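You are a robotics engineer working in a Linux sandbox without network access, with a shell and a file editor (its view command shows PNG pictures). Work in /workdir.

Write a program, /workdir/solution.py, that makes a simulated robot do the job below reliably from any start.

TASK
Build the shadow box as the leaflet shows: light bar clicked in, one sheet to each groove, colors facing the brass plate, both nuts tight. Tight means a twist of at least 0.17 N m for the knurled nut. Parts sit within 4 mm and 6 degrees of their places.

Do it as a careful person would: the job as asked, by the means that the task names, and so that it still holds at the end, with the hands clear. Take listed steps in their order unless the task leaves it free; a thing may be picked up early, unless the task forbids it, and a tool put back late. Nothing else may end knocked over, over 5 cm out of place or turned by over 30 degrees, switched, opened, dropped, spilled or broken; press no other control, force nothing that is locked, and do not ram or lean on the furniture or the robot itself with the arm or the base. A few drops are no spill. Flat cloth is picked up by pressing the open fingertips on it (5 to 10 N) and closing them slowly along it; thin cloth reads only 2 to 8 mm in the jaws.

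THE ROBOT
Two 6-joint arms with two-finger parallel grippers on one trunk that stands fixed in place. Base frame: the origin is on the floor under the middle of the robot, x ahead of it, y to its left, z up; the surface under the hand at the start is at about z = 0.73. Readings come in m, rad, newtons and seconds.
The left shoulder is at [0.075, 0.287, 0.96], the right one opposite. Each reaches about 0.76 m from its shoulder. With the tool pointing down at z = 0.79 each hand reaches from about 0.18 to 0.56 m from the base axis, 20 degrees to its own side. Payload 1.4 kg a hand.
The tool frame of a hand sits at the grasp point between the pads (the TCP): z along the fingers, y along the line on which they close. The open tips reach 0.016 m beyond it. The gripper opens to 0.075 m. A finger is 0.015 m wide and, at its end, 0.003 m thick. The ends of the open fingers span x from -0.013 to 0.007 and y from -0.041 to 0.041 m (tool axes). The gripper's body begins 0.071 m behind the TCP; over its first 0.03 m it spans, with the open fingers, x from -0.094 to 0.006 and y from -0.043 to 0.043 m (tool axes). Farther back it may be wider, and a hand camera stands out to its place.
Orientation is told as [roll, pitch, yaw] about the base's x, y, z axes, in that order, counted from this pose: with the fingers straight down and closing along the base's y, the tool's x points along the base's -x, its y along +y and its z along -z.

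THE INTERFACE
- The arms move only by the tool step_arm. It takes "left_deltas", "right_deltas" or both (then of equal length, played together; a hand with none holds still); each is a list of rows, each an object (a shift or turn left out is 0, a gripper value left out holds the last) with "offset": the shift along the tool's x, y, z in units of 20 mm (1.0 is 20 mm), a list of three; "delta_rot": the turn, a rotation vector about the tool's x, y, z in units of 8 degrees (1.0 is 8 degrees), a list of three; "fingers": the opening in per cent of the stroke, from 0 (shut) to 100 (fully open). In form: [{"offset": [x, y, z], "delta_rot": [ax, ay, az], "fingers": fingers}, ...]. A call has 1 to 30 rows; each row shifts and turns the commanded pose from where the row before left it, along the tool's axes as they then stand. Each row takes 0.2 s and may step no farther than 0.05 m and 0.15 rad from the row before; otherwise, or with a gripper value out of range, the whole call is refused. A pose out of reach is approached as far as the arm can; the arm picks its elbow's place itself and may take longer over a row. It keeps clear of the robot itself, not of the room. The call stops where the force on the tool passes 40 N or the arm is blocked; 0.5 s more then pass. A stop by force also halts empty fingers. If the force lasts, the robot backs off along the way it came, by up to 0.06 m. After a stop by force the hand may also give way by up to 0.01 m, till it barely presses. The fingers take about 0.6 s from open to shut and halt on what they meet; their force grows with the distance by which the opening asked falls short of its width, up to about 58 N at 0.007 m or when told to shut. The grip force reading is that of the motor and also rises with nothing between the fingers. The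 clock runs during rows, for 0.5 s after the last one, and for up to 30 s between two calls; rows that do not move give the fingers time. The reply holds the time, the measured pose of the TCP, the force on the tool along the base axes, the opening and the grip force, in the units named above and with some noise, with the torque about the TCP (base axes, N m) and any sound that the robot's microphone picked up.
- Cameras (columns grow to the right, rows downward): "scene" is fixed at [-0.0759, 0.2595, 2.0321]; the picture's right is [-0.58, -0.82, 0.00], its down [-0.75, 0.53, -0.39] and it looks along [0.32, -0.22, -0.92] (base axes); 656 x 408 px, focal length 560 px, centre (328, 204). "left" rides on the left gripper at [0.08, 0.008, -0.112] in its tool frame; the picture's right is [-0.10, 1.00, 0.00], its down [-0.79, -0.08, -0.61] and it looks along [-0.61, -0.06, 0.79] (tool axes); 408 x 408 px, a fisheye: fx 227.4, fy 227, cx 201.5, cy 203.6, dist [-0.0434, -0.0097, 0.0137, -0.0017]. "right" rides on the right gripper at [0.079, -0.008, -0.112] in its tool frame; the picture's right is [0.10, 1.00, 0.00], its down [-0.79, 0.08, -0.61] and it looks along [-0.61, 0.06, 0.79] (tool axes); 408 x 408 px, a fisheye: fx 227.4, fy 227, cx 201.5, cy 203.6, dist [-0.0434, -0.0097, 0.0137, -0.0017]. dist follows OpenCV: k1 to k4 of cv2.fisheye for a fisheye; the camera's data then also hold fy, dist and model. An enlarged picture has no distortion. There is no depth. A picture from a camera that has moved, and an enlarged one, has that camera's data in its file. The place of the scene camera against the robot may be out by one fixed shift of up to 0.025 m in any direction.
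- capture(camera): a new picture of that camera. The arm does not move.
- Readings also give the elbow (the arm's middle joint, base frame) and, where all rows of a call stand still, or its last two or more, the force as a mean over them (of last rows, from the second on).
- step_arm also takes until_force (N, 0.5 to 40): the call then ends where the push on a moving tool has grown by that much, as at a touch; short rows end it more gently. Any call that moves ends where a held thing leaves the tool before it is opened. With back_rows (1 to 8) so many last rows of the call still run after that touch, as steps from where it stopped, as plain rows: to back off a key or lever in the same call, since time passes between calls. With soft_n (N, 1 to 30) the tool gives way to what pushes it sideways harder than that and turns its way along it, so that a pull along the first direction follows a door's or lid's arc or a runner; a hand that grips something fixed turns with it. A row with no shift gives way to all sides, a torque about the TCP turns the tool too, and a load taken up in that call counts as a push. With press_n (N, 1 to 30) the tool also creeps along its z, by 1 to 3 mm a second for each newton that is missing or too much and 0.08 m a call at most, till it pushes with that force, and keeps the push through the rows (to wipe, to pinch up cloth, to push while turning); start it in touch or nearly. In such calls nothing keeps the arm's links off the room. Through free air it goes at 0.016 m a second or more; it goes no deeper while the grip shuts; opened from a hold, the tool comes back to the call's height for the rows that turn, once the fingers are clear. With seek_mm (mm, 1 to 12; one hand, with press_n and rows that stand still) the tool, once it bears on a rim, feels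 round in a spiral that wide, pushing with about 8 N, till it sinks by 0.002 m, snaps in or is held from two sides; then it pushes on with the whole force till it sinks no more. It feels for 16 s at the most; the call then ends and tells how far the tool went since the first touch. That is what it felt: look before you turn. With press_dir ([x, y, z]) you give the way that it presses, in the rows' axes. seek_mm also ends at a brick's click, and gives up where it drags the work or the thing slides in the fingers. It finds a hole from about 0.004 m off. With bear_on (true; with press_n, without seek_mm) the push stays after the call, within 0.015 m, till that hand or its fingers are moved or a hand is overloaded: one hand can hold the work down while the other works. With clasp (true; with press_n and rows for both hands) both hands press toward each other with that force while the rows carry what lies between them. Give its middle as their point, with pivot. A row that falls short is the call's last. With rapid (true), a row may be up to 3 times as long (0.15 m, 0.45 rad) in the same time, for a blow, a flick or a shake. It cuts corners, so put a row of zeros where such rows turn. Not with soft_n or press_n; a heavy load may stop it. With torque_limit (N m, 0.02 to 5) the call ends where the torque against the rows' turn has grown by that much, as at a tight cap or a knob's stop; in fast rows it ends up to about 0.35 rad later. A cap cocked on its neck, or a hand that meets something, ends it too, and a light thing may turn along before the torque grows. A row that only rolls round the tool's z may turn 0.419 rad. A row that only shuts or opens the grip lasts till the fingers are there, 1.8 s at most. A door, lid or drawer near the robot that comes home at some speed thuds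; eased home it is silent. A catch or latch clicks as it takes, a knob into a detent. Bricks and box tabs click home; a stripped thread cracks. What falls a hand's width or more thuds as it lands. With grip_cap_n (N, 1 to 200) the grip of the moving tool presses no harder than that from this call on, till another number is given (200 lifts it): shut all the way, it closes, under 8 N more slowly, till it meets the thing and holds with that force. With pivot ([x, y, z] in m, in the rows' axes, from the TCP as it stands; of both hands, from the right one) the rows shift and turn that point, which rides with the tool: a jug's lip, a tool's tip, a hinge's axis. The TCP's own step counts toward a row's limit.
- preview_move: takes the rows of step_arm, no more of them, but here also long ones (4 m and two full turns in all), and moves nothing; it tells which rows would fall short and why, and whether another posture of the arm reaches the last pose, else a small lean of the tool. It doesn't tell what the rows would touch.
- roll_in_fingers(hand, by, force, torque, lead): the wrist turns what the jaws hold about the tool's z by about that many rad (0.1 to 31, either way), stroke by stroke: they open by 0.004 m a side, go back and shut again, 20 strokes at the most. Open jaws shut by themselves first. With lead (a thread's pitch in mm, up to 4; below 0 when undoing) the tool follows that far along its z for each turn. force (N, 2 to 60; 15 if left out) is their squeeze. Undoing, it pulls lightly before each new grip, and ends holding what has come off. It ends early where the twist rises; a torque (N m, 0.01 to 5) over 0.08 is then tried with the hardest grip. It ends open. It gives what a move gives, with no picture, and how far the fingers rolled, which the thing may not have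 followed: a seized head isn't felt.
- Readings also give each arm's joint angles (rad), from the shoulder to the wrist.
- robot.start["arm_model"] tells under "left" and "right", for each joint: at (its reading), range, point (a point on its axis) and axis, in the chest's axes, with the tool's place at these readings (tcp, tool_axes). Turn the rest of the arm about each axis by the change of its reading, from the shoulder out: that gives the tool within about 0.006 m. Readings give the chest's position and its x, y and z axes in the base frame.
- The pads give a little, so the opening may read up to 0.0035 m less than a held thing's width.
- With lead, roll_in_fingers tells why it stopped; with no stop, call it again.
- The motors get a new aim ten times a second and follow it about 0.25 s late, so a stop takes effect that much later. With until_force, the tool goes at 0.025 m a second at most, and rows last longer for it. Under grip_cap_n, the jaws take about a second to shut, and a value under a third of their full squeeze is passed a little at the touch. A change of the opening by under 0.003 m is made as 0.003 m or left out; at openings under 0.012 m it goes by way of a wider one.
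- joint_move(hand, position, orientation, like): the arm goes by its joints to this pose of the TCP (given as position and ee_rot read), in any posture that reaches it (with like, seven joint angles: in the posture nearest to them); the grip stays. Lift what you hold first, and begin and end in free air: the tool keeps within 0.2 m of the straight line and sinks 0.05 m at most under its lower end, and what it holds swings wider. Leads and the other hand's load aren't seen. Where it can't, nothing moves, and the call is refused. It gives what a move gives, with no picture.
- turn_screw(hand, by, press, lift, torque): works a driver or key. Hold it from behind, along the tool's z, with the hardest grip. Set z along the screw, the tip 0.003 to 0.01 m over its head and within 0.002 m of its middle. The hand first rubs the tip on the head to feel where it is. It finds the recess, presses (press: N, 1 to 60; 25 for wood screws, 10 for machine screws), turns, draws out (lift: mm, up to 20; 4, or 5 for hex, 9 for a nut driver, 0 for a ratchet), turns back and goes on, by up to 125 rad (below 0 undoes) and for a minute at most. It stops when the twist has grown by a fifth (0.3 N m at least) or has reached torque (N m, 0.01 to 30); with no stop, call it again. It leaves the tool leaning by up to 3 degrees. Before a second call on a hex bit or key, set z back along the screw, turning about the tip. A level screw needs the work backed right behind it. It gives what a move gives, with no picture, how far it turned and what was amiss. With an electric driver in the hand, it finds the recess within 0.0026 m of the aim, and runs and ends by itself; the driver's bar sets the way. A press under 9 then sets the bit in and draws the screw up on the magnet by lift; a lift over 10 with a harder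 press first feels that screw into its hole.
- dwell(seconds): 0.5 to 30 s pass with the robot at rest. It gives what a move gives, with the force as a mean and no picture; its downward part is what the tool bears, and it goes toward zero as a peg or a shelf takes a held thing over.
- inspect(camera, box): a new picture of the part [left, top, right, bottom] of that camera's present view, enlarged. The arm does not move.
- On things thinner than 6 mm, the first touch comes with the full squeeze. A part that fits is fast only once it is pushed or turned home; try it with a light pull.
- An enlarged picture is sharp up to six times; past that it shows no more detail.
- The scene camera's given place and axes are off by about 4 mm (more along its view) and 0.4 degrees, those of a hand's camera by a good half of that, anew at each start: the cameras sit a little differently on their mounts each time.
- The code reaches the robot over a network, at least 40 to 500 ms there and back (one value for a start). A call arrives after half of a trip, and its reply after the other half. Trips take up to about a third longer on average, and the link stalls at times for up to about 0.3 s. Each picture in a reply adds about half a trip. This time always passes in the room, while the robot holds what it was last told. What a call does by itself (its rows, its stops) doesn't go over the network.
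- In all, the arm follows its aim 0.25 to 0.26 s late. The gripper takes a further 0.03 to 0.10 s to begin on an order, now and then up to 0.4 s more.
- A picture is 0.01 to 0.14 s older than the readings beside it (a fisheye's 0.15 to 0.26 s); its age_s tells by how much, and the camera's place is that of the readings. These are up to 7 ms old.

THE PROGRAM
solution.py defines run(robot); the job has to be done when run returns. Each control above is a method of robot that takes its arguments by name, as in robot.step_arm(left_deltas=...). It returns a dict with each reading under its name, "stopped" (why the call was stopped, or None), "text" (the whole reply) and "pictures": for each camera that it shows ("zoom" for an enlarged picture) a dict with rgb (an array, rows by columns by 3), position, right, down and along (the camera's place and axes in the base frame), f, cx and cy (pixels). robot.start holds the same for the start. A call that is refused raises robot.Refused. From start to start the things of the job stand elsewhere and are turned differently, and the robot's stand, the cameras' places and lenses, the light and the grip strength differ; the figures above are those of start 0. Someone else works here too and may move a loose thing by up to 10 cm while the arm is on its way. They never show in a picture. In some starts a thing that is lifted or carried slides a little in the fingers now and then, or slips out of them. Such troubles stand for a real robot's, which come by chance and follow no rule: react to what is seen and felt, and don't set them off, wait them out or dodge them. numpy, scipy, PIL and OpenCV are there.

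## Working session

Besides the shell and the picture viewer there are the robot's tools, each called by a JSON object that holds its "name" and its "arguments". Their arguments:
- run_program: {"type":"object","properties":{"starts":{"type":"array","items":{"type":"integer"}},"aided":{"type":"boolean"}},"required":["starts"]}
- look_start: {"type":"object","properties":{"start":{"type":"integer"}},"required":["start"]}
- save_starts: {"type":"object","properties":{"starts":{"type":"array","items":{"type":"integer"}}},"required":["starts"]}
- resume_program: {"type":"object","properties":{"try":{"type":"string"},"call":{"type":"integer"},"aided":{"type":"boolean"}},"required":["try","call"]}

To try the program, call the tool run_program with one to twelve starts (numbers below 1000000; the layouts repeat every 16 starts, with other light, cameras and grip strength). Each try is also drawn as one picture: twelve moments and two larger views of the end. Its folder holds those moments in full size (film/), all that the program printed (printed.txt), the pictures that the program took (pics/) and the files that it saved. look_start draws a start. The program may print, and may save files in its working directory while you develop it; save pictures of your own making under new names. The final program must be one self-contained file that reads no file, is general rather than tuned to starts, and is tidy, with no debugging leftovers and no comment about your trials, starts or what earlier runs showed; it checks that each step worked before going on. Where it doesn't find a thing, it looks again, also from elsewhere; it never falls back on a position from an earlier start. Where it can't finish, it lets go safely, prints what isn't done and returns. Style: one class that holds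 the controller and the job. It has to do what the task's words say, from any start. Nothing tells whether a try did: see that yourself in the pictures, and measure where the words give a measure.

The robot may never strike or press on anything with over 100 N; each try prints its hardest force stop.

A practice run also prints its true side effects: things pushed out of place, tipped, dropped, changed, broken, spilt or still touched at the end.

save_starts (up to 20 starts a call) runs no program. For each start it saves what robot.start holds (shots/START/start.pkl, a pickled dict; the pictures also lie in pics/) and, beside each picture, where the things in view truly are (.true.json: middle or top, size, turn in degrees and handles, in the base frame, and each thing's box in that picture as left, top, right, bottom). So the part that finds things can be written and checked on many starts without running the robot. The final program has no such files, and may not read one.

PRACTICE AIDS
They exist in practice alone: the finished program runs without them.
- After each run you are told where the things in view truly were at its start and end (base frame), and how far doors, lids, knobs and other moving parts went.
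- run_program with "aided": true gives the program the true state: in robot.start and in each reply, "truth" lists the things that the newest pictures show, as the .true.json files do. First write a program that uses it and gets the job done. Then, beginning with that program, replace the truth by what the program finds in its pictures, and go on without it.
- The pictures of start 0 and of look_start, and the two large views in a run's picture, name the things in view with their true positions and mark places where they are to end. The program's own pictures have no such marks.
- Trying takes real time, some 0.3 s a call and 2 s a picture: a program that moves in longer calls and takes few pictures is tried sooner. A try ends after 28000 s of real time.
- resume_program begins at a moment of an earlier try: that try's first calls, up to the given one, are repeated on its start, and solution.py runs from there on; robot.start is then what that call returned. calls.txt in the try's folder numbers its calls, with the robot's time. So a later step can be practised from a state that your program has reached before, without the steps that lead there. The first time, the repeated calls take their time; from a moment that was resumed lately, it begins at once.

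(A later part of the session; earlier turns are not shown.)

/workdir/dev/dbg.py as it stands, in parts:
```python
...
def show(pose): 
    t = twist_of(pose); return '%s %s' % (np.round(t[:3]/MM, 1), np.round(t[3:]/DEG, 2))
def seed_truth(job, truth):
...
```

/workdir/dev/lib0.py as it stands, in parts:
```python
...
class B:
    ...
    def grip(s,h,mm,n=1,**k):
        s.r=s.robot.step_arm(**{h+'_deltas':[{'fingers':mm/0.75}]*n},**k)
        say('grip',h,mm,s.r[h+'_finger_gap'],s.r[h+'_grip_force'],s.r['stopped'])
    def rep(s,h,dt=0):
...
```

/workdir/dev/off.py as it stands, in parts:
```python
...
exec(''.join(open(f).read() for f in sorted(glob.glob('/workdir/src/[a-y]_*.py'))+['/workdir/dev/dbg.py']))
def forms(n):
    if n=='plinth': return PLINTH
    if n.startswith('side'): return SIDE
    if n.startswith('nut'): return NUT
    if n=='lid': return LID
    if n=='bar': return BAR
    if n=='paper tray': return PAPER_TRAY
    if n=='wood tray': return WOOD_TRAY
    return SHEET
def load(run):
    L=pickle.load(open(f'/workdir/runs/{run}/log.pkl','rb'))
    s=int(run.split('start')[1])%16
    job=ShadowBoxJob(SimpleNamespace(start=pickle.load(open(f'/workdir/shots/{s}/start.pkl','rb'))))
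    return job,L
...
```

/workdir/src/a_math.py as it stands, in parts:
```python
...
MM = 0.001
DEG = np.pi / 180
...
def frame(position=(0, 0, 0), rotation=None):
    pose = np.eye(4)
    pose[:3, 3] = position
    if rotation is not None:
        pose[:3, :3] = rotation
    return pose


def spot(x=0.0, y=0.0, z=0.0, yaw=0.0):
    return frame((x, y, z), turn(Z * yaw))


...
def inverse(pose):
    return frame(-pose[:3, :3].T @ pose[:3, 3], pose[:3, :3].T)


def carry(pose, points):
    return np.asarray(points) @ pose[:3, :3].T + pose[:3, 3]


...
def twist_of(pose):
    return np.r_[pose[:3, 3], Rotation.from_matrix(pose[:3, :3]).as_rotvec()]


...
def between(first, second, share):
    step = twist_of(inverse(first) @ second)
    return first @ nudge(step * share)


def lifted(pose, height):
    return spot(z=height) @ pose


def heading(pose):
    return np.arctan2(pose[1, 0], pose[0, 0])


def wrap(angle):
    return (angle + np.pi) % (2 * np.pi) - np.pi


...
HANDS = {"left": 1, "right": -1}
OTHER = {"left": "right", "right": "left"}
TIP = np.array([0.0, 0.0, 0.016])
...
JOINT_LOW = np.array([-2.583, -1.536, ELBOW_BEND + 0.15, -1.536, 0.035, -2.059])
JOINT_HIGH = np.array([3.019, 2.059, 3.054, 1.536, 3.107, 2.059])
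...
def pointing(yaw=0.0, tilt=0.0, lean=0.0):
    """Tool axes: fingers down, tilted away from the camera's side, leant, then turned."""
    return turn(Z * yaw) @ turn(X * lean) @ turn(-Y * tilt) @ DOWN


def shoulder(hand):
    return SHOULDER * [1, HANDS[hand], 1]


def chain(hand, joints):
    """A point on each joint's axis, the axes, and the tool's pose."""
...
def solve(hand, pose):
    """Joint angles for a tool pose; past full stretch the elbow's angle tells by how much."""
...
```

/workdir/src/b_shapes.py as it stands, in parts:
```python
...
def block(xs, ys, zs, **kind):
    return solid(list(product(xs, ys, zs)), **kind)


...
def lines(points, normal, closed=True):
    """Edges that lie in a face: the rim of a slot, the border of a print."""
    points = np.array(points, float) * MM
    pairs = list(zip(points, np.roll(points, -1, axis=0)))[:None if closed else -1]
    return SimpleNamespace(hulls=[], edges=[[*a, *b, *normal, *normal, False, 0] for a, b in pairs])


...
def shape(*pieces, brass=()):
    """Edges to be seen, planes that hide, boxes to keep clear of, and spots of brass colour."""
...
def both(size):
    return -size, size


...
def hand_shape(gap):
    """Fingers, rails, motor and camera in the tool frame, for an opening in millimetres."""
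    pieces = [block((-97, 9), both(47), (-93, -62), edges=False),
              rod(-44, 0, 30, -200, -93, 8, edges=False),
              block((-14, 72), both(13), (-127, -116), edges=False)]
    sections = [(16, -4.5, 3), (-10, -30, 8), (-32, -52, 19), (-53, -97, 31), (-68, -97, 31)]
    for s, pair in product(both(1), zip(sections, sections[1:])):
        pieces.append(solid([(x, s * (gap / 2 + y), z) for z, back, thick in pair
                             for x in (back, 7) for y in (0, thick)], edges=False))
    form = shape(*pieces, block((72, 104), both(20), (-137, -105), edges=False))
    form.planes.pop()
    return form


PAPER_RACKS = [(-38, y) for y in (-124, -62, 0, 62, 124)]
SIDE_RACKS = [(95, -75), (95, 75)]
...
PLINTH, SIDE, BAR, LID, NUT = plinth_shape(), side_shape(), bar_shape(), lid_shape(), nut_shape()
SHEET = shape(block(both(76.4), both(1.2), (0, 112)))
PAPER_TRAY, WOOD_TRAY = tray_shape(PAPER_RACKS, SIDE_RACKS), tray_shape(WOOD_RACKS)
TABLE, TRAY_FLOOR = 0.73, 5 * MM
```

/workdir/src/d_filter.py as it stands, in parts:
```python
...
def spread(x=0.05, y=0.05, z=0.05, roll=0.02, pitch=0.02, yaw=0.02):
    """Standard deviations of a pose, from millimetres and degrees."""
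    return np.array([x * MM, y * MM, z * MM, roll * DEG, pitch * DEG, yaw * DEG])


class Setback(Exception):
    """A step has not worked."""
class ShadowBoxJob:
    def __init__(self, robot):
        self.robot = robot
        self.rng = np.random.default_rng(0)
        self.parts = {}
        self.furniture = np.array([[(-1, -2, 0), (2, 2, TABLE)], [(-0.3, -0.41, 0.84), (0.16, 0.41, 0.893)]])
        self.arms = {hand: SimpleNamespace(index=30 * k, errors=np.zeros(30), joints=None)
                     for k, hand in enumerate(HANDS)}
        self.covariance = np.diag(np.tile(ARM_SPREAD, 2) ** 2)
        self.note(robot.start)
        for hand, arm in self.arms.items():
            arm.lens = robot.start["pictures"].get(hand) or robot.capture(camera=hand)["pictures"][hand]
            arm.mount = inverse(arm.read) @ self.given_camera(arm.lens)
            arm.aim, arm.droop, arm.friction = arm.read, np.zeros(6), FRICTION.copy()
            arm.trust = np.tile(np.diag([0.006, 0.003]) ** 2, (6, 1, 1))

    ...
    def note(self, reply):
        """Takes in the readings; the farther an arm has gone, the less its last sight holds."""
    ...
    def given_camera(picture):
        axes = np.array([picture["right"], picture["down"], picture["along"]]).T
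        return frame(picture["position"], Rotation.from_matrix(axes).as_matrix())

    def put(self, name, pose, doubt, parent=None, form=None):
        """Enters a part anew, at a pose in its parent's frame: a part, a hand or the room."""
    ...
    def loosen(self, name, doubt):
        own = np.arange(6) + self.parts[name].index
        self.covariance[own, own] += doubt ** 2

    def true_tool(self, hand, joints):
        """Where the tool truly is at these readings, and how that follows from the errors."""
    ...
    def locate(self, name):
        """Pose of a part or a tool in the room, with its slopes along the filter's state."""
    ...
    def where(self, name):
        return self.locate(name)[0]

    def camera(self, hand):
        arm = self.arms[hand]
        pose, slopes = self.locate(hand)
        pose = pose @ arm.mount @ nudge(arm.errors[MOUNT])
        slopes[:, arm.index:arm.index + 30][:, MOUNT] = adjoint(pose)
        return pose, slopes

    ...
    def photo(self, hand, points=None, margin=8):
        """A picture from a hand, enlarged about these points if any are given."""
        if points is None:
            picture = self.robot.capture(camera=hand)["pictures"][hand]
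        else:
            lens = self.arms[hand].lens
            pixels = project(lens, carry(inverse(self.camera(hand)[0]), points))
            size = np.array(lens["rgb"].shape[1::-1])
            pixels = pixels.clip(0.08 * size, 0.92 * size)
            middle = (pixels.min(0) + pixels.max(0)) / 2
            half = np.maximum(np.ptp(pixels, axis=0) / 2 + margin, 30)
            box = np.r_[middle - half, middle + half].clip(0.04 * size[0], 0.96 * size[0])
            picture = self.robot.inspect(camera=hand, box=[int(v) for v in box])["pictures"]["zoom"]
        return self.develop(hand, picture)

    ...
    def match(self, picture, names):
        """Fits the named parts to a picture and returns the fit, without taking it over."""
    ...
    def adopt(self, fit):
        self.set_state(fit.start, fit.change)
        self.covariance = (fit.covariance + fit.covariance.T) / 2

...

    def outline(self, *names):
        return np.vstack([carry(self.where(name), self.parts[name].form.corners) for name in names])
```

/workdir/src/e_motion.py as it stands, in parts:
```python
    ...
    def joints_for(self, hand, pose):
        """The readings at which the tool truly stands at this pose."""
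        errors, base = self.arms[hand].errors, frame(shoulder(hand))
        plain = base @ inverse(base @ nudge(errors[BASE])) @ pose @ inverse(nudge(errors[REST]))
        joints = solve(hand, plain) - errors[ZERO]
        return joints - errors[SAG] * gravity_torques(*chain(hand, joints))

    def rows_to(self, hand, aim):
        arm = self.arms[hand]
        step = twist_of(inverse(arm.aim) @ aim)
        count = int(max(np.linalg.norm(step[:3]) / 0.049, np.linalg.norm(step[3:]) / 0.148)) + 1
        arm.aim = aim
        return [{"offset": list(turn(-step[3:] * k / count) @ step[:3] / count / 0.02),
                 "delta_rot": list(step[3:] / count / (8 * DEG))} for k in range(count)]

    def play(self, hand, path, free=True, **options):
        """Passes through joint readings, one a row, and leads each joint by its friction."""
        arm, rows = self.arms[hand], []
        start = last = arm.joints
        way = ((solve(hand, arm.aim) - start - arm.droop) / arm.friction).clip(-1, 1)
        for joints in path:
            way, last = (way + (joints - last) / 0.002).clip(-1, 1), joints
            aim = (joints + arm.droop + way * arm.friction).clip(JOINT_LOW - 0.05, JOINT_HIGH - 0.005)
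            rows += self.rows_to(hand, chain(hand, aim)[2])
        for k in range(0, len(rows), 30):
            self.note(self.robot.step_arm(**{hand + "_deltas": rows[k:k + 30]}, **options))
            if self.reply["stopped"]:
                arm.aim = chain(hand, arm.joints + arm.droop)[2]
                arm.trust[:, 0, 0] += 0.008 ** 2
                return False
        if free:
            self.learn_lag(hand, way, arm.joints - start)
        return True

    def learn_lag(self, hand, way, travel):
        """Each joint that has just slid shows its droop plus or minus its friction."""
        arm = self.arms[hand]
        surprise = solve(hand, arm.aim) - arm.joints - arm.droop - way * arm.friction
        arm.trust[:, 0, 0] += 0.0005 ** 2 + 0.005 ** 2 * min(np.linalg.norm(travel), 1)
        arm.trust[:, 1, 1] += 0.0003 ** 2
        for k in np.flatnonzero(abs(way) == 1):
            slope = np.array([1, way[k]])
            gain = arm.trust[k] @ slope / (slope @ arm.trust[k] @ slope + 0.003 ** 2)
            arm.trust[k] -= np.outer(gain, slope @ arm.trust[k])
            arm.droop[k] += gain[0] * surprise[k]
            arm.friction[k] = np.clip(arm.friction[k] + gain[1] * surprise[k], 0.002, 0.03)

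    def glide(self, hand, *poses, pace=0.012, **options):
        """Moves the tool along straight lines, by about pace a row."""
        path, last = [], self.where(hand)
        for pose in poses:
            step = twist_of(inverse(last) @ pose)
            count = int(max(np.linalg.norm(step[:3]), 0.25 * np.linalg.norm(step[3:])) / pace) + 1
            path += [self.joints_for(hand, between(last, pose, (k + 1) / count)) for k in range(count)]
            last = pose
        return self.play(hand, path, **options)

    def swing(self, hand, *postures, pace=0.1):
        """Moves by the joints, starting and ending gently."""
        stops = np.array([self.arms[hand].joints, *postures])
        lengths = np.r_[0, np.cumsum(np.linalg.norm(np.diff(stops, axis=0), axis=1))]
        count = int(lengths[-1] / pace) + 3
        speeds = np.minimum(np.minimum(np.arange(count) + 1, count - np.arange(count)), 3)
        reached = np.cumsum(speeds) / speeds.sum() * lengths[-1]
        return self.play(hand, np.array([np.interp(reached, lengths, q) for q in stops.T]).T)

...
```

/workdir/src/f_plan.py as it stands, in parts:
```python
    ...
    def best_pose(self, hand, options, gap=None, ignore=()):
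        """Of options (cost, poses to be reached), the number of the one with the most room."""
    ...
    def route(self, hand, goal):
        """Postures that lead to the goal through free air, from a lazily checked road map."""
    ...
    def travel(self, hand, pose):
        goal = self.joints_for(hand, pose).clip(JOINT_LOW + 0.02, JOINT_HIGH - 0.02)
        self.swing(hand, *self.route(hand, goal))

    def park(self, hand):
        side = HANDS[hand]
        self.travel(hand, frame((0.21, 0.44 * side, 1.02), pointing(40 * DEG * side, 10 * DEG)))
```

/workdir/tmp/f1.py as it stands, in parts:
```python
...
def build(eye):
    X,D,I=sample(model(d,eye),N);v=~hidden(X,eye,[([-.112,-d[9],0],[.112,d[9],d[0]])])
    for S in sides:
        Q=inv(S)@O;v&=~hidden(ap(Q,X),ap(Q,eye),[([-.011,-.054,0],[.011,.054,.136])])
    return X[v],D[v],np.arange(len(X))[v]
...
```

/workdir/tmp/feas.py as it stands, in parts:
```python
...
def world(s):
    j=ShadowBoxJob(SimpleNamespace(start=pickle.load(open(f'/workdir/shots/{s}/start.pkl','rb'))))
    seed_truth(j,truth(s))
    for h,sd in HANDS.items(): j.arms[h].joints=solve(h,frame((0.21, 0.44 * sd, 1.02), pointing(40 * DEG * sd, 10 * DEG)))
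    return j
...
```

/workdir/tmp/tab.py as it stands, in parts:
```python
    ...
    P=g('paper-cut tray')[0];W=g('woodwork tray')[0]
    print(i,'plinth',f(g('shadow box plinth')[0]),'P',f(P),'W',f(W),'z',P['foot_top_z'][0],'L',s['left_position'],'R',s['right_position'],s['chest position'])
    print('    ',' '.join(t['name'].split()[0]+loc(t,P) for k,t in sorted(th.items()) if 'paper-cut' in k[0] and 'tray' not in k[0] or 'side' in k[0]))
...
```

View /workdir/tmp/m.png

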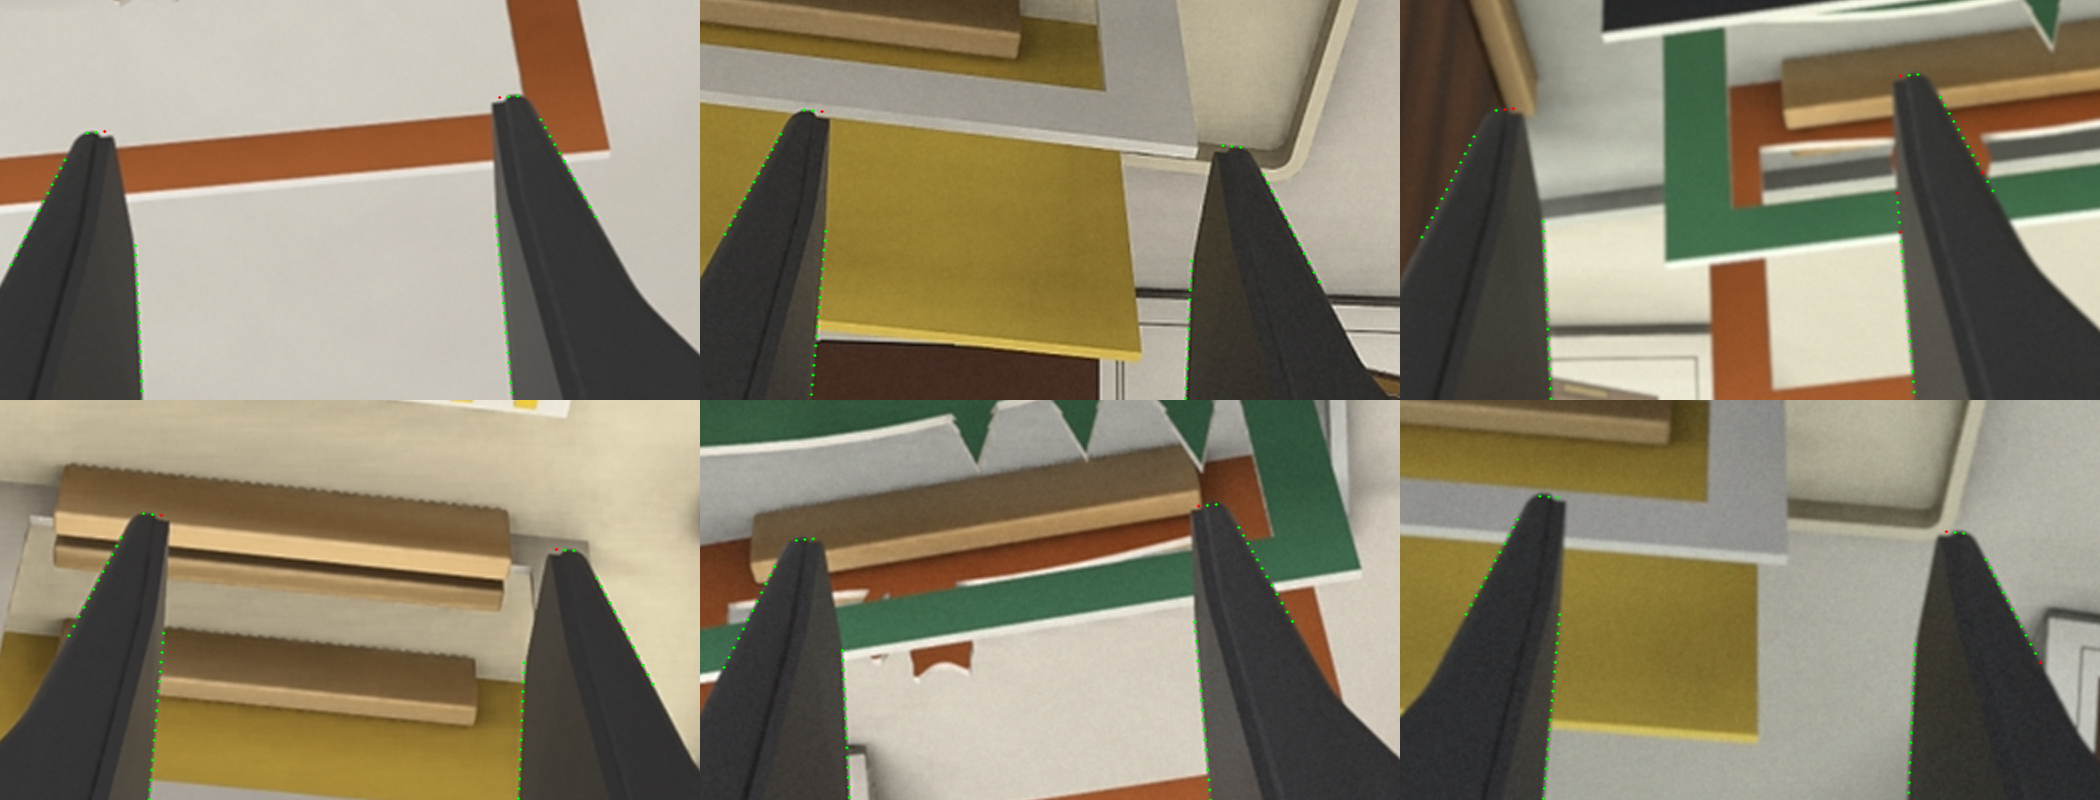

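```bash
cd /workdir; python3 - <<'E'
p='/workdir/src/b_shapes.py';s=open(p).read()
s=s.replace('''    form = shape(*pieces, block((72, 104)''','''    for s, ends in product(both(1), FINGER_OUTLINE):
        pieces.append(lines([(x, s * (gap / 2 + y), z) for x, y, z in ends], X, closed=False))
    form = shape(*pieces, block((72, 104)''')
s=s.replace('''PAPER_RACKS = [''','''FINGER_OUTLINE = [((7, 1, 15.1), (7, 2.6, 15.1)), ((7, 3.35, 12), (7, 6, -3)),
                  ((-4.1, 0, 16), (-19.9, 0, -3))]
PAPER_RACKS = [''')
open(p,'w').write(s)

p='/workdir/src/d_filter.py';s=open(p).read()
s=s.replace('''    def camera(self, hand):
        arm = self.arms[hand]
''','''    def camera(self, hand):
        if hand == "scene":
            return self.locate(hand)
        arm = self.arms[hand]
''')
s=s.replace('''        for hand, arm in self.arms.items():
            arm.lens = robot.start["pictures"].get(hand) or robot.capture(camera=hand)["pictures"][hand]
            arm.mount = inverse(arm.read) @ self.given_camera(arm.lens)
            arm.aim, arm.droop''','''        self.lenses = {name: robot.start["pictures"].get(name) or robot.capture(camera=name)["pictures"][name]
                       for name in (*HANDS, "scene")}
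        self.put("scene", self.given_camera(self.lenses["scene"]), spread(14, 14, 14, 0.4, 0.4, 0.4))
        for hand, arm in self.arms.items():
            arm.mount = inverse(arm.read) @ self.given_camera(self.lenses[hand])
            arm.aim, arm.droop''')
s=s.replace("lens = self.arms[hand].lens","lens = self.lenses[hand]")
s=s.replace("clip(0.04 * size[0], 0.96 * size[0])","clip(*np.outer((0.04, 0.96), np.tile(size, 2)))")
s=s.replace('''    def outline(self, *names):
        return np.vstack([carry(self.where(name), self.parts[name].form.corners) for name in names])
''','''    def outline(self, *names):
        return np.vstack([carry(self.where(name), self.parts[name].form.corners) for name in names])

    def look(self, hand, *names, about=None, least=0.4):
        """Takes an enlarged picture of parts and tells if they were found in it."""
        picture = self.photo(hand, self.outline(*names) if about is None else about)
        return self.see(picture, *names, least=least)

    def sight_fingers(self, hand):
        """The fingertips show how the camera sits on its mount."""
        self.grip(hand, 0.03)
        self.look(hand, hand, about=carry(self.where(hand), [(0, -0.025, 0.016), (0, 0.025, -0.02)]),
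                  least=0.6)
''')
open(p,'w').write(s)

p='/workdir/src/e_motion.py';s=open(p).read()
a=s.index('    def play(');b=s.index('    def learn_lag')
s=s[:a]+'''    def play(self, hand, path, free=True):
        """Passes through joint readings, one a row, and leads each joint by its friction."""
        arm, rows = self.arms[hand], []
        start = last = arm.joints
        way = ((solve(hand, arm.aim) - start - arm.droop) / arm.friction).clip(-1, 1)
        if not free:
            last, way = arm.wish, arm.way
        for joints in [*path, path[-1]]:
            way, last = (way + (joints - last) / 0.002).clip(-1, 1), joints
            aim = (joints + arm.droop + way * arm.friction).clip(JOINT_LOW - 0.05, JOINT_HIGH - 0.005)
            rows += self.rows_to(hand, chain(hand, aim)[2])
        arm.wish, arm.way = last, way
        for k in range(0, len(rows), 30):
            self.note(self.robot.step_arm(**{hand + "_deltas": rows[k:k + 30]}))
            if self.reply["stopped"]:
                arm.aim, arm.wish = chain(hand, arm.joints + arm.droop)[2], arm.joints
                arm.trust[:, 0, 0] += 0.008 ** 2
                raise Setback(f"the {hand} arm was stopped: {self.reply['stopped']}")
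        if free:
            self.learn_lag(hand, way, arm.joints - start)

'''+s[b:]
a=s.index('    def glide(');b=s.index('    def swing')
s=s[:a]+'''    def glide(self, hand, *poses, pace=0.012, free=True):
        """Moves the tool along straight lines; in contact it goes on from where it was told to be."""
        arm, path = self.arms[hand], []
        last = self.true_tool(hand, arm.joints if free else arm.wish)[0]
        for pose in poses:
            step = twist_of(inverse(last) @ pose)
            count = int(max(np.linalg.norm(step[:3]), 0.25 * np.linalg.norm(step[3:])) / pace) + 1
            path += [self.joints_for(hand, between(last, pose, (k + 1) / count)) for k in range(count)]
            last = pose
        self.play(hand, path, free)

'''+s[b:]
s=s.replace("        return self.play(hand, np.array([np.interp","        self.play(hand, np.array([np.interp")
open(p,'w').write(s)
E
cat > src/g_hold.py <<'E'

    # ------------------------------------------------------------ taking hold

    def close_in(self, hand, name, grasp, gap):
        """Brings the open fingers round a part, and looks twice on the way."""
        self.grip(hand, gap)
        self.travel(hand, lifted(self.where(name) @ grasp, 0.035))
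        for height, doubt in ((0.022, spread(4, 4, yaw=2)), (0, spread(1, 1, yaw=0.5))):
            self.loosen(name, doubt)
            if not self.look(hand, name):
                raise Setback(f"the {name} is not where it was")
            self.glide(hand, lifted(self.where(name) @ grasp, height), pace=0.008)

    def attach(self, name, parent, doubt):
        self.put(name, inverse(self.where(parent)) @ self.where(name), doubt, parent)

    def relax(self, hand):
        """Takes the strain out of an arm that has been held back."""
        self.play(hand, [self.arms[hand].joints], free=False)

    def drag(self, hand, name, grasp, wall, poses):
        """Pinches a wall of a thing and slides the thing over the table through these poses."""
        self.close_in(hand, name, grasp, wall + 5.5 * MM)
        if abs(self.grip(hand, 0) - wall + MM) > 3 * MM:
            raise Setback(f"the fingers have missed the {name}")
        self.attach(name, hand, spread(1, 1, 1, 1, 1, 1))
        self.glide(hand, *[pose @ grasp for pose in poses], free=False)
        self.relax(hand)
        pose = self.where(name)
        self.put(name, spot(*pose[:2, 3], TABLE, heading(pose)), spread(5, 5, yaw=4))
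        self.grip(hand, wall + 5 * MM)
        self.glide(hand, lifted(self.where(hand), 0.03))
        self.look(hand, name)

    def face_plinth(self):
        """Turns the plinth's brass plate to the robot, where both hands reach all of it."""
        middle = (self.where("paper tray")[:3, 3] + self.where("wood tray")[:3, 3]) / 2
        goal = spot(max(0.28, middle[0] - 0.11), middle[1], TABLE, -np.pi / 2)
        for _ in range(4):
            pose = self.where("plinth")
            angle = wrap(heading(goal) - heading(pose))
            if abs(angle) < 8 * DEG and np.linalg.norm((pose - goal)[:3, 3]) < 0.02:
                return
            plans = []
            for hand in HANDS:
                ways = []
                for side, x, share in product(both(1), (0.33, 0.36, 0.39), (1, 0.5)):
                    grasp = pinch((-20 * side, 50.8, 21.5), np.pi / 2 * (1 - side))
                    poses = [spot(x, goal[1, 3], TABLE, heading(pose) + share * angle * k)
                             for k in np.linspace(0, 1, 9)] + [goal] * (share == 1)
                    ways.append((1 - share + abs(x - pose[0, 3]), grasp, poses))
                options = [(cost, [lifted(p @ grasp, 0.01) for p in (lifted(pose, 0.025), pose, *poses)])
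                           for cost, grasp, poses in ways]
                number, cost = self.best_pose(hand, options, 0.028, ignore=["plinth"])
                plans.append((cost, hand, *ways[number][1:]))
            _, hand, grasp, poses = min(plans, key=lambda plan: plan[0])
            self.park(OTHER[hand])
            self.drag(hand, "plinth", grasp, 22.5 * MM, poses)
        raise Setback("the plinth would not turn")
E
python3 - <<'E'
p='/workdir/src/a_math.py';s=open(p).read()
s=s.replace('''def shoulder(hand):''','''def pinch(point, *angles):
    """The tool's pose with its fingertips at a point (millimetres)."""
    return frame(np.array(point) * MM, pointing(*angles)) @ frame(-TIP)


def shoulder(hand):''')
open(p,'w').write(s)
p='/workdir/src/f_plan.py';s=open(p).read()
s=s.replace('''        self.swing(hand, *self.route(hand, goal))
''','''        if abs(goal - self.arms[hand].joints).max() > 0.03:
            self.swing(hand, *self.route(hand, goal))
''')
open(p,'w').write(s)
E
cat > dev/devjob.py <<'E'

import pickle, time, traceback, base64, zlib, re
LOG = open('log.txt', 'w')
def say(*a): print(*a, file=LOG, flush=True)
class Counted:
    def __init__(self, robot, n=0): self.r = robot; self.n = n; self.start = robot.start; self.Refused = robot.Refused; self.t = 0; self.truth = {}
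    def __getattr__(self, name):
        f = getattr(self.r, name)
        def call(**k):
            self.n += 1
            r = f(**k); self.t = r.get('t', self.t)
            extra = [l for l in r['text'].split('\n') if l.strip() and not re.match(r'(t:|left_|right_|chest|left joints|right joints|picture|camera)', l)]
            if name not in ('inspect', 'capture') and extra: say('   #%d %s: %s' % (self.n, name, ' | '.join(extra)[:600]))
            if r.get('truth'): self.truth = r['truth']
            return r
        return call
def form_of(n):
    return dict(plinth=PLINTH, side=SIDE, nut=NUT, lid=LID, bar=BAR, paper=PAPER_TRAY, wood=WOOD_TRAY, scene=None).get(re.match('[a-z]+', n.replace('left ', '').replace('right ', '')).group(), SHEET)
class Dev(ShadowBoxJob):
    def __init__(self, robot, ck=None):
        self.records = []; self.tag = ''; self.moves = []
        if ck is None: super().__init__(Counted(robot)); return
        d = pickle.loads(zlib.decompress(base64.b64decode(ck)))
        self.robot = Counted(robot, d.pop('calls')); self.__dict__.update(d)
        for n, p in self.parts.items(): p.form = form_of(n)
        self.note(robot.start) if 'left_position' in robot.start else None
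    def check(self, tag):
        d = {k: v for k, v in self.__dict__.items() if k not in ('robot', 'records', 'moves', 'parts', 'reply', 'lenses')}
        d['parts'] = {n: SimpleNamespace(**{**vars(p), 'form': None}) for n, p in self.parts.items()}
        d['lenses'] = {n: dict(l, rgb=np.zeros(l['rgb'].shape[:2], bool)) for n, l in self.lenses.items()}
        d['calls'] = self.robot.n; self.tag = d['tag'] = tag
        pickle.dump(d, open('ck_%d.pkl' % self.robot.n, 'wb')); say('== %s: checkpoint %d t=%.0f' % (tag, self.robot.n, self.robot.t))
    def develop(self, hand, picture):
        self.records.append(dict(cam=hand, pic=dict(picture), tag=self.tag, r={k: v for k, v in self.reply.items() if k not in ('pictures', 'text', 'truth')},
            state=self.snapshot(), truth=self.robot.truth, call=self.robot.n))
        return dict(super().develop(hand, picture), number=len(self.records) - 1)
    def see(self, picture, *names, least=.4):
        h = picture['hand']; before = {n: inverse(self.where(h)) @ self.where(n) for n in names}
        pre = self.snapshot(); f = self.match(picture, names)
        if f.quality >= least: self.adopt(f)
        self.records[picture['number']].setdefault('fits', []).append(dict(names=names, pre=pre, q=f.quality, px=f.marks.pixels if f.count else None, hits=f.marks.hits if f.count else None))
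        say(' see[%d] %s q%.2f n%d s%.1f%s' % (picture['number'], h, f.quality, f.count, f.surprise, '' if f.quality >= least else ' FAIL'),
            '; '.join('%s %s' % (n, show(inverse(before[n]) @ inverse(self.where(h)) @ self.where(n))) for n in names))
        return f.quality >= least
    def grip(self, hand, gap, **k):
        g = super().grip(hand, gap, **k); say(' grip %s %.1f -> %.1f (%.0f N)' % (hand, gap / MM, g / MM, self.reply[hand + '_grip_force'])); return g
    def play(self, hand, path, *a, **k):
        try: super().play(hand, path, *a, **k)
        finally:
            arm = self.arms[hand]
            self.moves.append(dict(hand=hand, call=self.robot.n, aim=solve(hand, arm.aim), q=arm.joints, wish=arm.wish, way=arm.way, droop=arm.droop.copy(), friction=arm.friction.copy(), f=arm.force, m=self.reply[hand + '_torque'], tag=self.tag))
            say(' move#%d %s rows %d at %s lag %s F %s' % (self.robot.n, hand, len(path), np.round(self.where(hand)[:3, 3], 3), np.round(self.err(hand, self.true_tool(hand, arm.wish)[0]), 1), arm.force))
    def snapshot(self):
        return dict(mount={h: a.mount for h, a in self.arms.items()}, cov=self.covariance.copy(), errors={h: a.errors.copy() for h, a in self.arms.items()},
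            parts={n: (p.index, p.pose.copy(), p.parent) for n, p in self.parts.items()})
    def save(self): pickle.dump(self.records, open('log.pkl', 'wb')); pickle.dump(self.moves, open('moves.pkl', 'wb'))
    def err(self, hand, pose):
        a = self.where(hand); return np.r_[(a[:3, 3] - pose[:3, 3]) / MM, twist_of(a @ inverse(pose))[3:] / DEG]
    def seed(self):
        for h in HANDS: self.grip(h, .03)
        self.robot.capture(camera='scene'); T = {(t['name'], tuple(t['centre'])): t for t in self.robot.start['truth'] + self.robot.truth}
        seed_truth(self, list(T.values()))
        for h in HANDS: self.park(h); self.sight_fingers(h)
        self.tag = 'scene'; self.photo('scene'); self.photo('scene', np.array([[x, y, .74] for x in (.12, .7) for y in (-.55, .5)]))
        for n in ('plinth', 'paper tray', 'wood tray'): self.photo('scene', self.outline(n), 12)
        self.tag = 'survey'
        for h, n in (('left', 'paper tray'), ('right', 'wood tray')):
            p = self.where(n)[:3, 3]; self.travel(h, P([min(p[0] - .03, .38), p[1], 1.0], -60 * HANDS[h], 0))
            self.see(self.photo(h), n, 'plinth', *(['side0', 'side1'] if h == 'left' else ['lid']), least=.3); self.look(h, n, least=.3)
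def P(p, yaw=0, tilt=0, lean=0): return frame(p, pointing(yaw * DEG, tilt * DEG, lean * DEG))
def ball(p, r): return np.array(p) + np.array(list(product((-r, r), repeat=3))) * .6
CK = None
def run(robot):
    j = Dev(robot, CK)
    try: body(j)
    except Exception: traceback.print_exc(file=LOG); print(traceback.format_exc()[-400:])
    j.save(); say('end t=%.0f' % j.robot.t)
E
cat > dev/build.sh <<'E'
#!/bin/bash
# usage: dev/build.sh experiment.py [run call] -> solution.py
cd /workdir; cat src/[a-y]_*.py dev/dbg.py dev/devjob.py "$1" > solution.py
if [ -n "$2" ]; then python3 -c "
import base64,zlib,glob
f=glob.glob('runs/$2*/ck_$3.pkl')[0]
print('CK=%r'%base64.b64encode(zlib.compress(open(f,'rb').read())).decode())" >> solution.py; fi
python3 -m py_compile solution.py && echo built
E
cat > dev/e9.py <<'E'
def body(j):
    j.seed(); j.check('plinth')
    j.face_plinth(); j.check('bar')
E
sed -i 's/^def forms(n):/def forms(n):\n    if n=="scene": return None/' dev/off.py
dev/build.sh dev/e9.py
cat > tmp/feas2.py <<'E'
import sys;sys.path.insert(0,'tmp')
from feas import *
import off
for s in range(16):
    j=world(s);log=[]
    def drag(hand,name,grasp,wall,poses):
        qs=[j.joints_for(hand,p@grasp) for p in [j.where(name),*poses]]
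        log.append('%s x%.2f %.0f->%.0f room %d'%(hand,poses[0][0,3],heading(poses[0])/DEG,heading(poses[-1])/DEG,min(map(joint_room,qs))/DEG));j.put(name,poses[-1],spread())
    j.drag=drag;j.park=lambda h:None
    t=time.time()
    try: j.face_plinth()
    except Setback as e: log.append(str(e))
    print(s,log,round(time.time()-t,1))
E
python3 tmp/feas2.py
```

```text
built
0 ['right x0.33 -170->-90 room 30'] 0.2
1 ['left x0.39 25->-90 room 17'] 0.1
2 ['right x0.33 -37->-90 room 20'] 0.1
3 ['left x0.33 25->-90 room 17'] 0.1
4 ['left x0.39 42->-90 room 15'] 0.1
5 ['right x0.33 -32->-90 room 10'] 0.1
6 ['left x0.39 -28->-90 room 15'] 0.1
7 ['right x0.39 87->-1 room 31', 'left x0.33 -1->-90 room 5'] 0.2
8 ['right x0.33 76->-7 room 33', 'left x0.33 -7->-90 room 19'] 0.2
9 ['left x0.33 -6->-90 room 27'] 0.1
10 ['right x0.39 77->-6 room 23', 'left x0.33 -6->-90 room 13'] 0.2
11 ['left x0.39 -168->-129 room 13', 'left x0.39 -129->-90 room 24'] 0.2
12 ['right x0.39 166->-90 room 23'] 0.1
13 ['right x0.39 -104->-90 room 23'] 0.1
14 ['right x0.36 175->-90 room 23'] 0.1
15 ['right x0.36 -83->-90 room 22'] 0.1
```

{"name": "run_program", "arguments": {"starts": [14], "aided": true}}

```text
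start 14: the program ran to its end; ended at 40 s after 28 calls; force stops 0; side effects: shadow plinth is still touched; picture: runs/012_start14/film.png
truly, at the start (base frame, m): shadow box plinth middle [0.379, -0.006, 0.813], turned 175.0 degrees; grooved side middle [0.284, 0.189, 0.801], turned -89.0 degrees; grooved side middle [0.434, 0.192, 0.801], turned -89.0 degrees; rabbit paper-cut middle [0.359, 0.323, 0.791], turned -89.0 degrees; cat paper-cut middle [0.483, 0.326, 0.791], turned -89.0 degrees; squirrel paper-cut middle [0.235, 0.32, 0.791], turned -89.0 degrees; fir paper-cut middle [0.421, 0.324, 0.791], turned -89.0 degrees; moon paper-cut middle [0.296, 0.322, 0.791], turned -89.0 degrees; front pane middle [0.433, -0.289, 0.791], turned -90.0 degrees; back board middle [0.483, -0.289, 0.791], turned -90.0 degrees; shadow box lid middle [0.271, -0.289, 0.753], turned -90.0 degrees; light bar middle [0.378, -0.289, 0.744], turned -90.0 degrees; knurled nut middle [0.43, -0.178, 0.742], turned 145.0 degrees; knurled nut middle [0.378, -0.39, 0.742], turned 90.0 degrees; woodwork tray middle [0.354, -0.289, 0.742], turned -90.0 degrees; paper-cut tray middle [0.357, 0.285, 0.742], turned -89.0 degrees
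truly, at the end (base frame, m): shadow box plinth middle [0.379, -0.006, 0.813], turned 175.0 degrees; grooved side middle [0.284, 0.189, 0.801], turned -89.0 degrees; grooved side middle [0.434, 0.192, 0.801], turned -89.0 degrees; rabbit paper-cut middle [0.359, 0.323, 0.791], turned -89.0 degrees; cat paper-cut middle [0.483, 0.326, 0.791], turned -89.0 degrees; squirrel paper-cut middle [0.235, 0.32, 0.791], turned -89.0 degrees; fir paper-cut middle [0.421, 0.324, 0.791], turned -89.0 degrees; moon paper-cut middle [0.296, 0.322, 0.791], turned -89.0 degrees; front pane middle [0.433, -0.289, 0.791], turned -90.0 degrees; back board middle [0.483, -0.289, 0.791], turned -90.0 degrees; shadow box lid middle [0.271, -0.289, 0.753], turned -90.0 degrees; light bar middle [0.378, -0.289, 0.744], turned -90.0 degrees; knurled nut middle [0.43, -0.178, 0.742], turned 145.0 degrees; knurled nut middle [0.378, -0.39, 0.742], turned 90.0 degrees; woodwork tray middle [0.354, -0.289, 0.742], turned -90.0 degrees; shadow box leaflet middle [0.662, -0.029, 0.863], turned -86.0 degrees
 "solution.py", line 1034, in body
    j.face_plinth(); j.check('bar')
    ~~~~~~~~~~~~~^^
  File "solution.py", line 925, in face_plinth
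    self.drag(hand, "plinth", grasp, 22.5 * MM, poses)
    ~~~~~~~~~^^^^^^^^^^^^^^^^^^^^^^^^^^^^^^^^^^^^^^^^^
  File "solution.py", line 892, in drag
    raise Setback(f"the fingers have missed the {name}")
<run_path>.Setback: the fingers have missed the plinth
```

```bash
cd /workdir; cut -c1-260 runs/012_start14/log.txt; cat > tmp/w.py <<'E'
import pickle,sys,cv2,numpy as np,glob
# w.py run sel ncols scale gamma : pictures with the fitted marks
L=pickle.load(open(glob.glob(f'runs/{sys.argv[1]}*/log.pkl')[0],'rb'))
sel=[]
for w in sys.argv[2].split(','):
    if w[0].isdigit() or w[0]=='-':
        a=w.split(':');sel+=[i%len(L) for i in range(int(a[0]),int(a[-1])+1)]
    else: sel+=[i for i,l in enumerate(L) if l['tag']==w]
n=int(sys.argv[3]);sc=float(sys.argv[4]);g=float(sys.argv[5]) if len(sys.argv)>5 else .8
ims=[];S=int(408*sc)
for i in sel:
    im=L[i]['pic']['rgb'][...,::-1];k=S/max(im.shape[:2])
    im=cv2.resize((255*(im/255.)**g).astype(np.uint8),None,fx=k,fy=k,interpolation=cv2.INTER_CUBIC)
    for f in L[i].get('fits',[])[-1:] if len(sys.argv)<7 else []:
        if f['px'] is not None:
            for p,h in zip(f['px'],f['hits']): cv2.circle(im,(int(p[0]*k*16-8),int(p[1]*k*16-8)),12,(0,255,0) if h>.4 else (0,0,255),-1,cv2.LINE_AA,4)
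    im=np.pad(im,((0,S-im.shape[0]),(0,S-im.shape[1]),(0,0)));cv2.putText(im,f"{i} {L[i]['cam']} {L[i]['tag']}",(4,16),0,.5,(255,0,255),1);ims.append(im)
ims+=[ims[0]*0]*(-len(ims)%n)
cv2.imwrite('tmp/m.png',np.vstack([np.hstack(ims[i:i+n]) for i in range(0,len(ims),n)]))
E
python3 tmp/w.py 012 2:12 4 1
```

```text
 grip left 30.0 -> 30.4 (0 N)
 grip right 30.0 -> 30.4 (0 N)
 move#4 left rows 14 at [0.21 0.44 1.02] lag [-1.9  0.5  0.9  0.   0.1  0. ] F [1.1 0.5 0.8]
 grip left 30.0 -> 30.4 (0 N)
 see[0] left q0.95 n91 s2.5 left [0. 0. 0.] [-0.  0.  0.]
 move#7 right rows 11 at [ 0.21 -0.44  1.02] lag [-0.7  0.2 -0.3  0.3  0.2  0.1] F [ 0.7 -0.4  1. ]
 grip right 30.0 -> 30.4 (0 N)
 see[1] right q0.96 n89 s1.4 right [-0. -0.  0.] [ 0.  0. -0.]
 move#15 left rows 15 at [0.33 0.29 1.  ] lag [-1.   1.2 -1.3  0.2 -0.1  0.3] F [-2.2  0.6 -1. ]
 see[7] left q0.66 n645 s1.9 paper tray [20.7 -0.1 -3.8] [ 0.24 -3.26 -0.57]; plinth [ 1.5 21.4 12.9] [ 3.22  0.59 -0.86]; side0 [19.9 -0.6  1.3] [ 0.21 -3.43 -0.72]; side1 [21.7 -0.9  2. ] [ 0.27 -3.42 -0.86]
 see[8] left q0.75 n628 s2.5 paper tray [0.  0.3 0.2] [0.23 0.05 0.01]
 move#18 right rows 15 at [ 0.33 -0.29  1.  ] lag [ 0.6  0.8 -0.3 -0.   0.   0.2] F [-0.8 -0.5  0.3]
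 see[9] right q0.80 n452 s1.4 wood tray [-10.2   4.   -1.7] [0.64 1.26 2.  ]; plinth [  5.9 -11.    4.8] [-1.31  0.52  1.74]; lid [-7.5  4.2 -2.6] [0.64 1.26 2.02]
 see[10] right q0.92 n318 s1.4 wood tray [-0.2 -0.2  0.3] [ 0.06 -0.03  0.03]
== plinth: checkpoint 20 t=23
 move#21 left rows 15 at [0.21 0.44 1.02] lag [-0.5 -1.4  0.7 -0.1 -0.1 -0.4] F [1.7 1.4 0.1]
 grip right 28.0 -> 27.5 (0 N)
 move#23 right rows 21 at [ 0.36 -0.05  0.81] lag [ 3.3  3.7  4.4  0.8 -1.  -0.2] F [-1.  -1.6  0.2]
 see[11] right q0.87 n236 s1.3 plinth [ 0.4 -4.9  1.7] [-0.44 -0.12  0.03]
 move#25 right rows 3 at [ 0.35 -0.05  0.79] lag [-1.8 -2.  -1.8 -0.4  0.4 -0.1] F [-0.6 -0.8 -0.1]
 see[12] right q0.87 n366 s0.7 plinth [ 0.3  0.3 -0. ] [-0.09 -0.03 -0.03]
 move#27 right rows 3 at [ 0.35 -0.06  0.77] lag [-4.5 -3.1  5.3 -0.7  0.8  0.1] F [-1.8 -1.7  6.5]
 grip right 0.0 -> 0.0 (38 N)
Traceback (most recent call last):
  File "solution.py", line 1029, in run
    try: body(j)
         ~~~~^^^
  File "solution.py", line 1034, in body
    j.face_plinth(); j.check('bar')
    ~~~~~~~~~~~~~^^
  File "solution.py", line 925, in face_plinth
    self.drag(hand, "plinth", grasp, 22.5 * MM, poses)
    ~~~~~~~~~^^^^^^^^^^^^^^^^^^^^^^^^^^^^^^^^^^^^^^^^^
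  File "solution.py", line 892, in drag
    raise Setback(f"the fingers have missed the {name}")
<run_path>.Setback: the fingers have missed the plinth
end t=40
```

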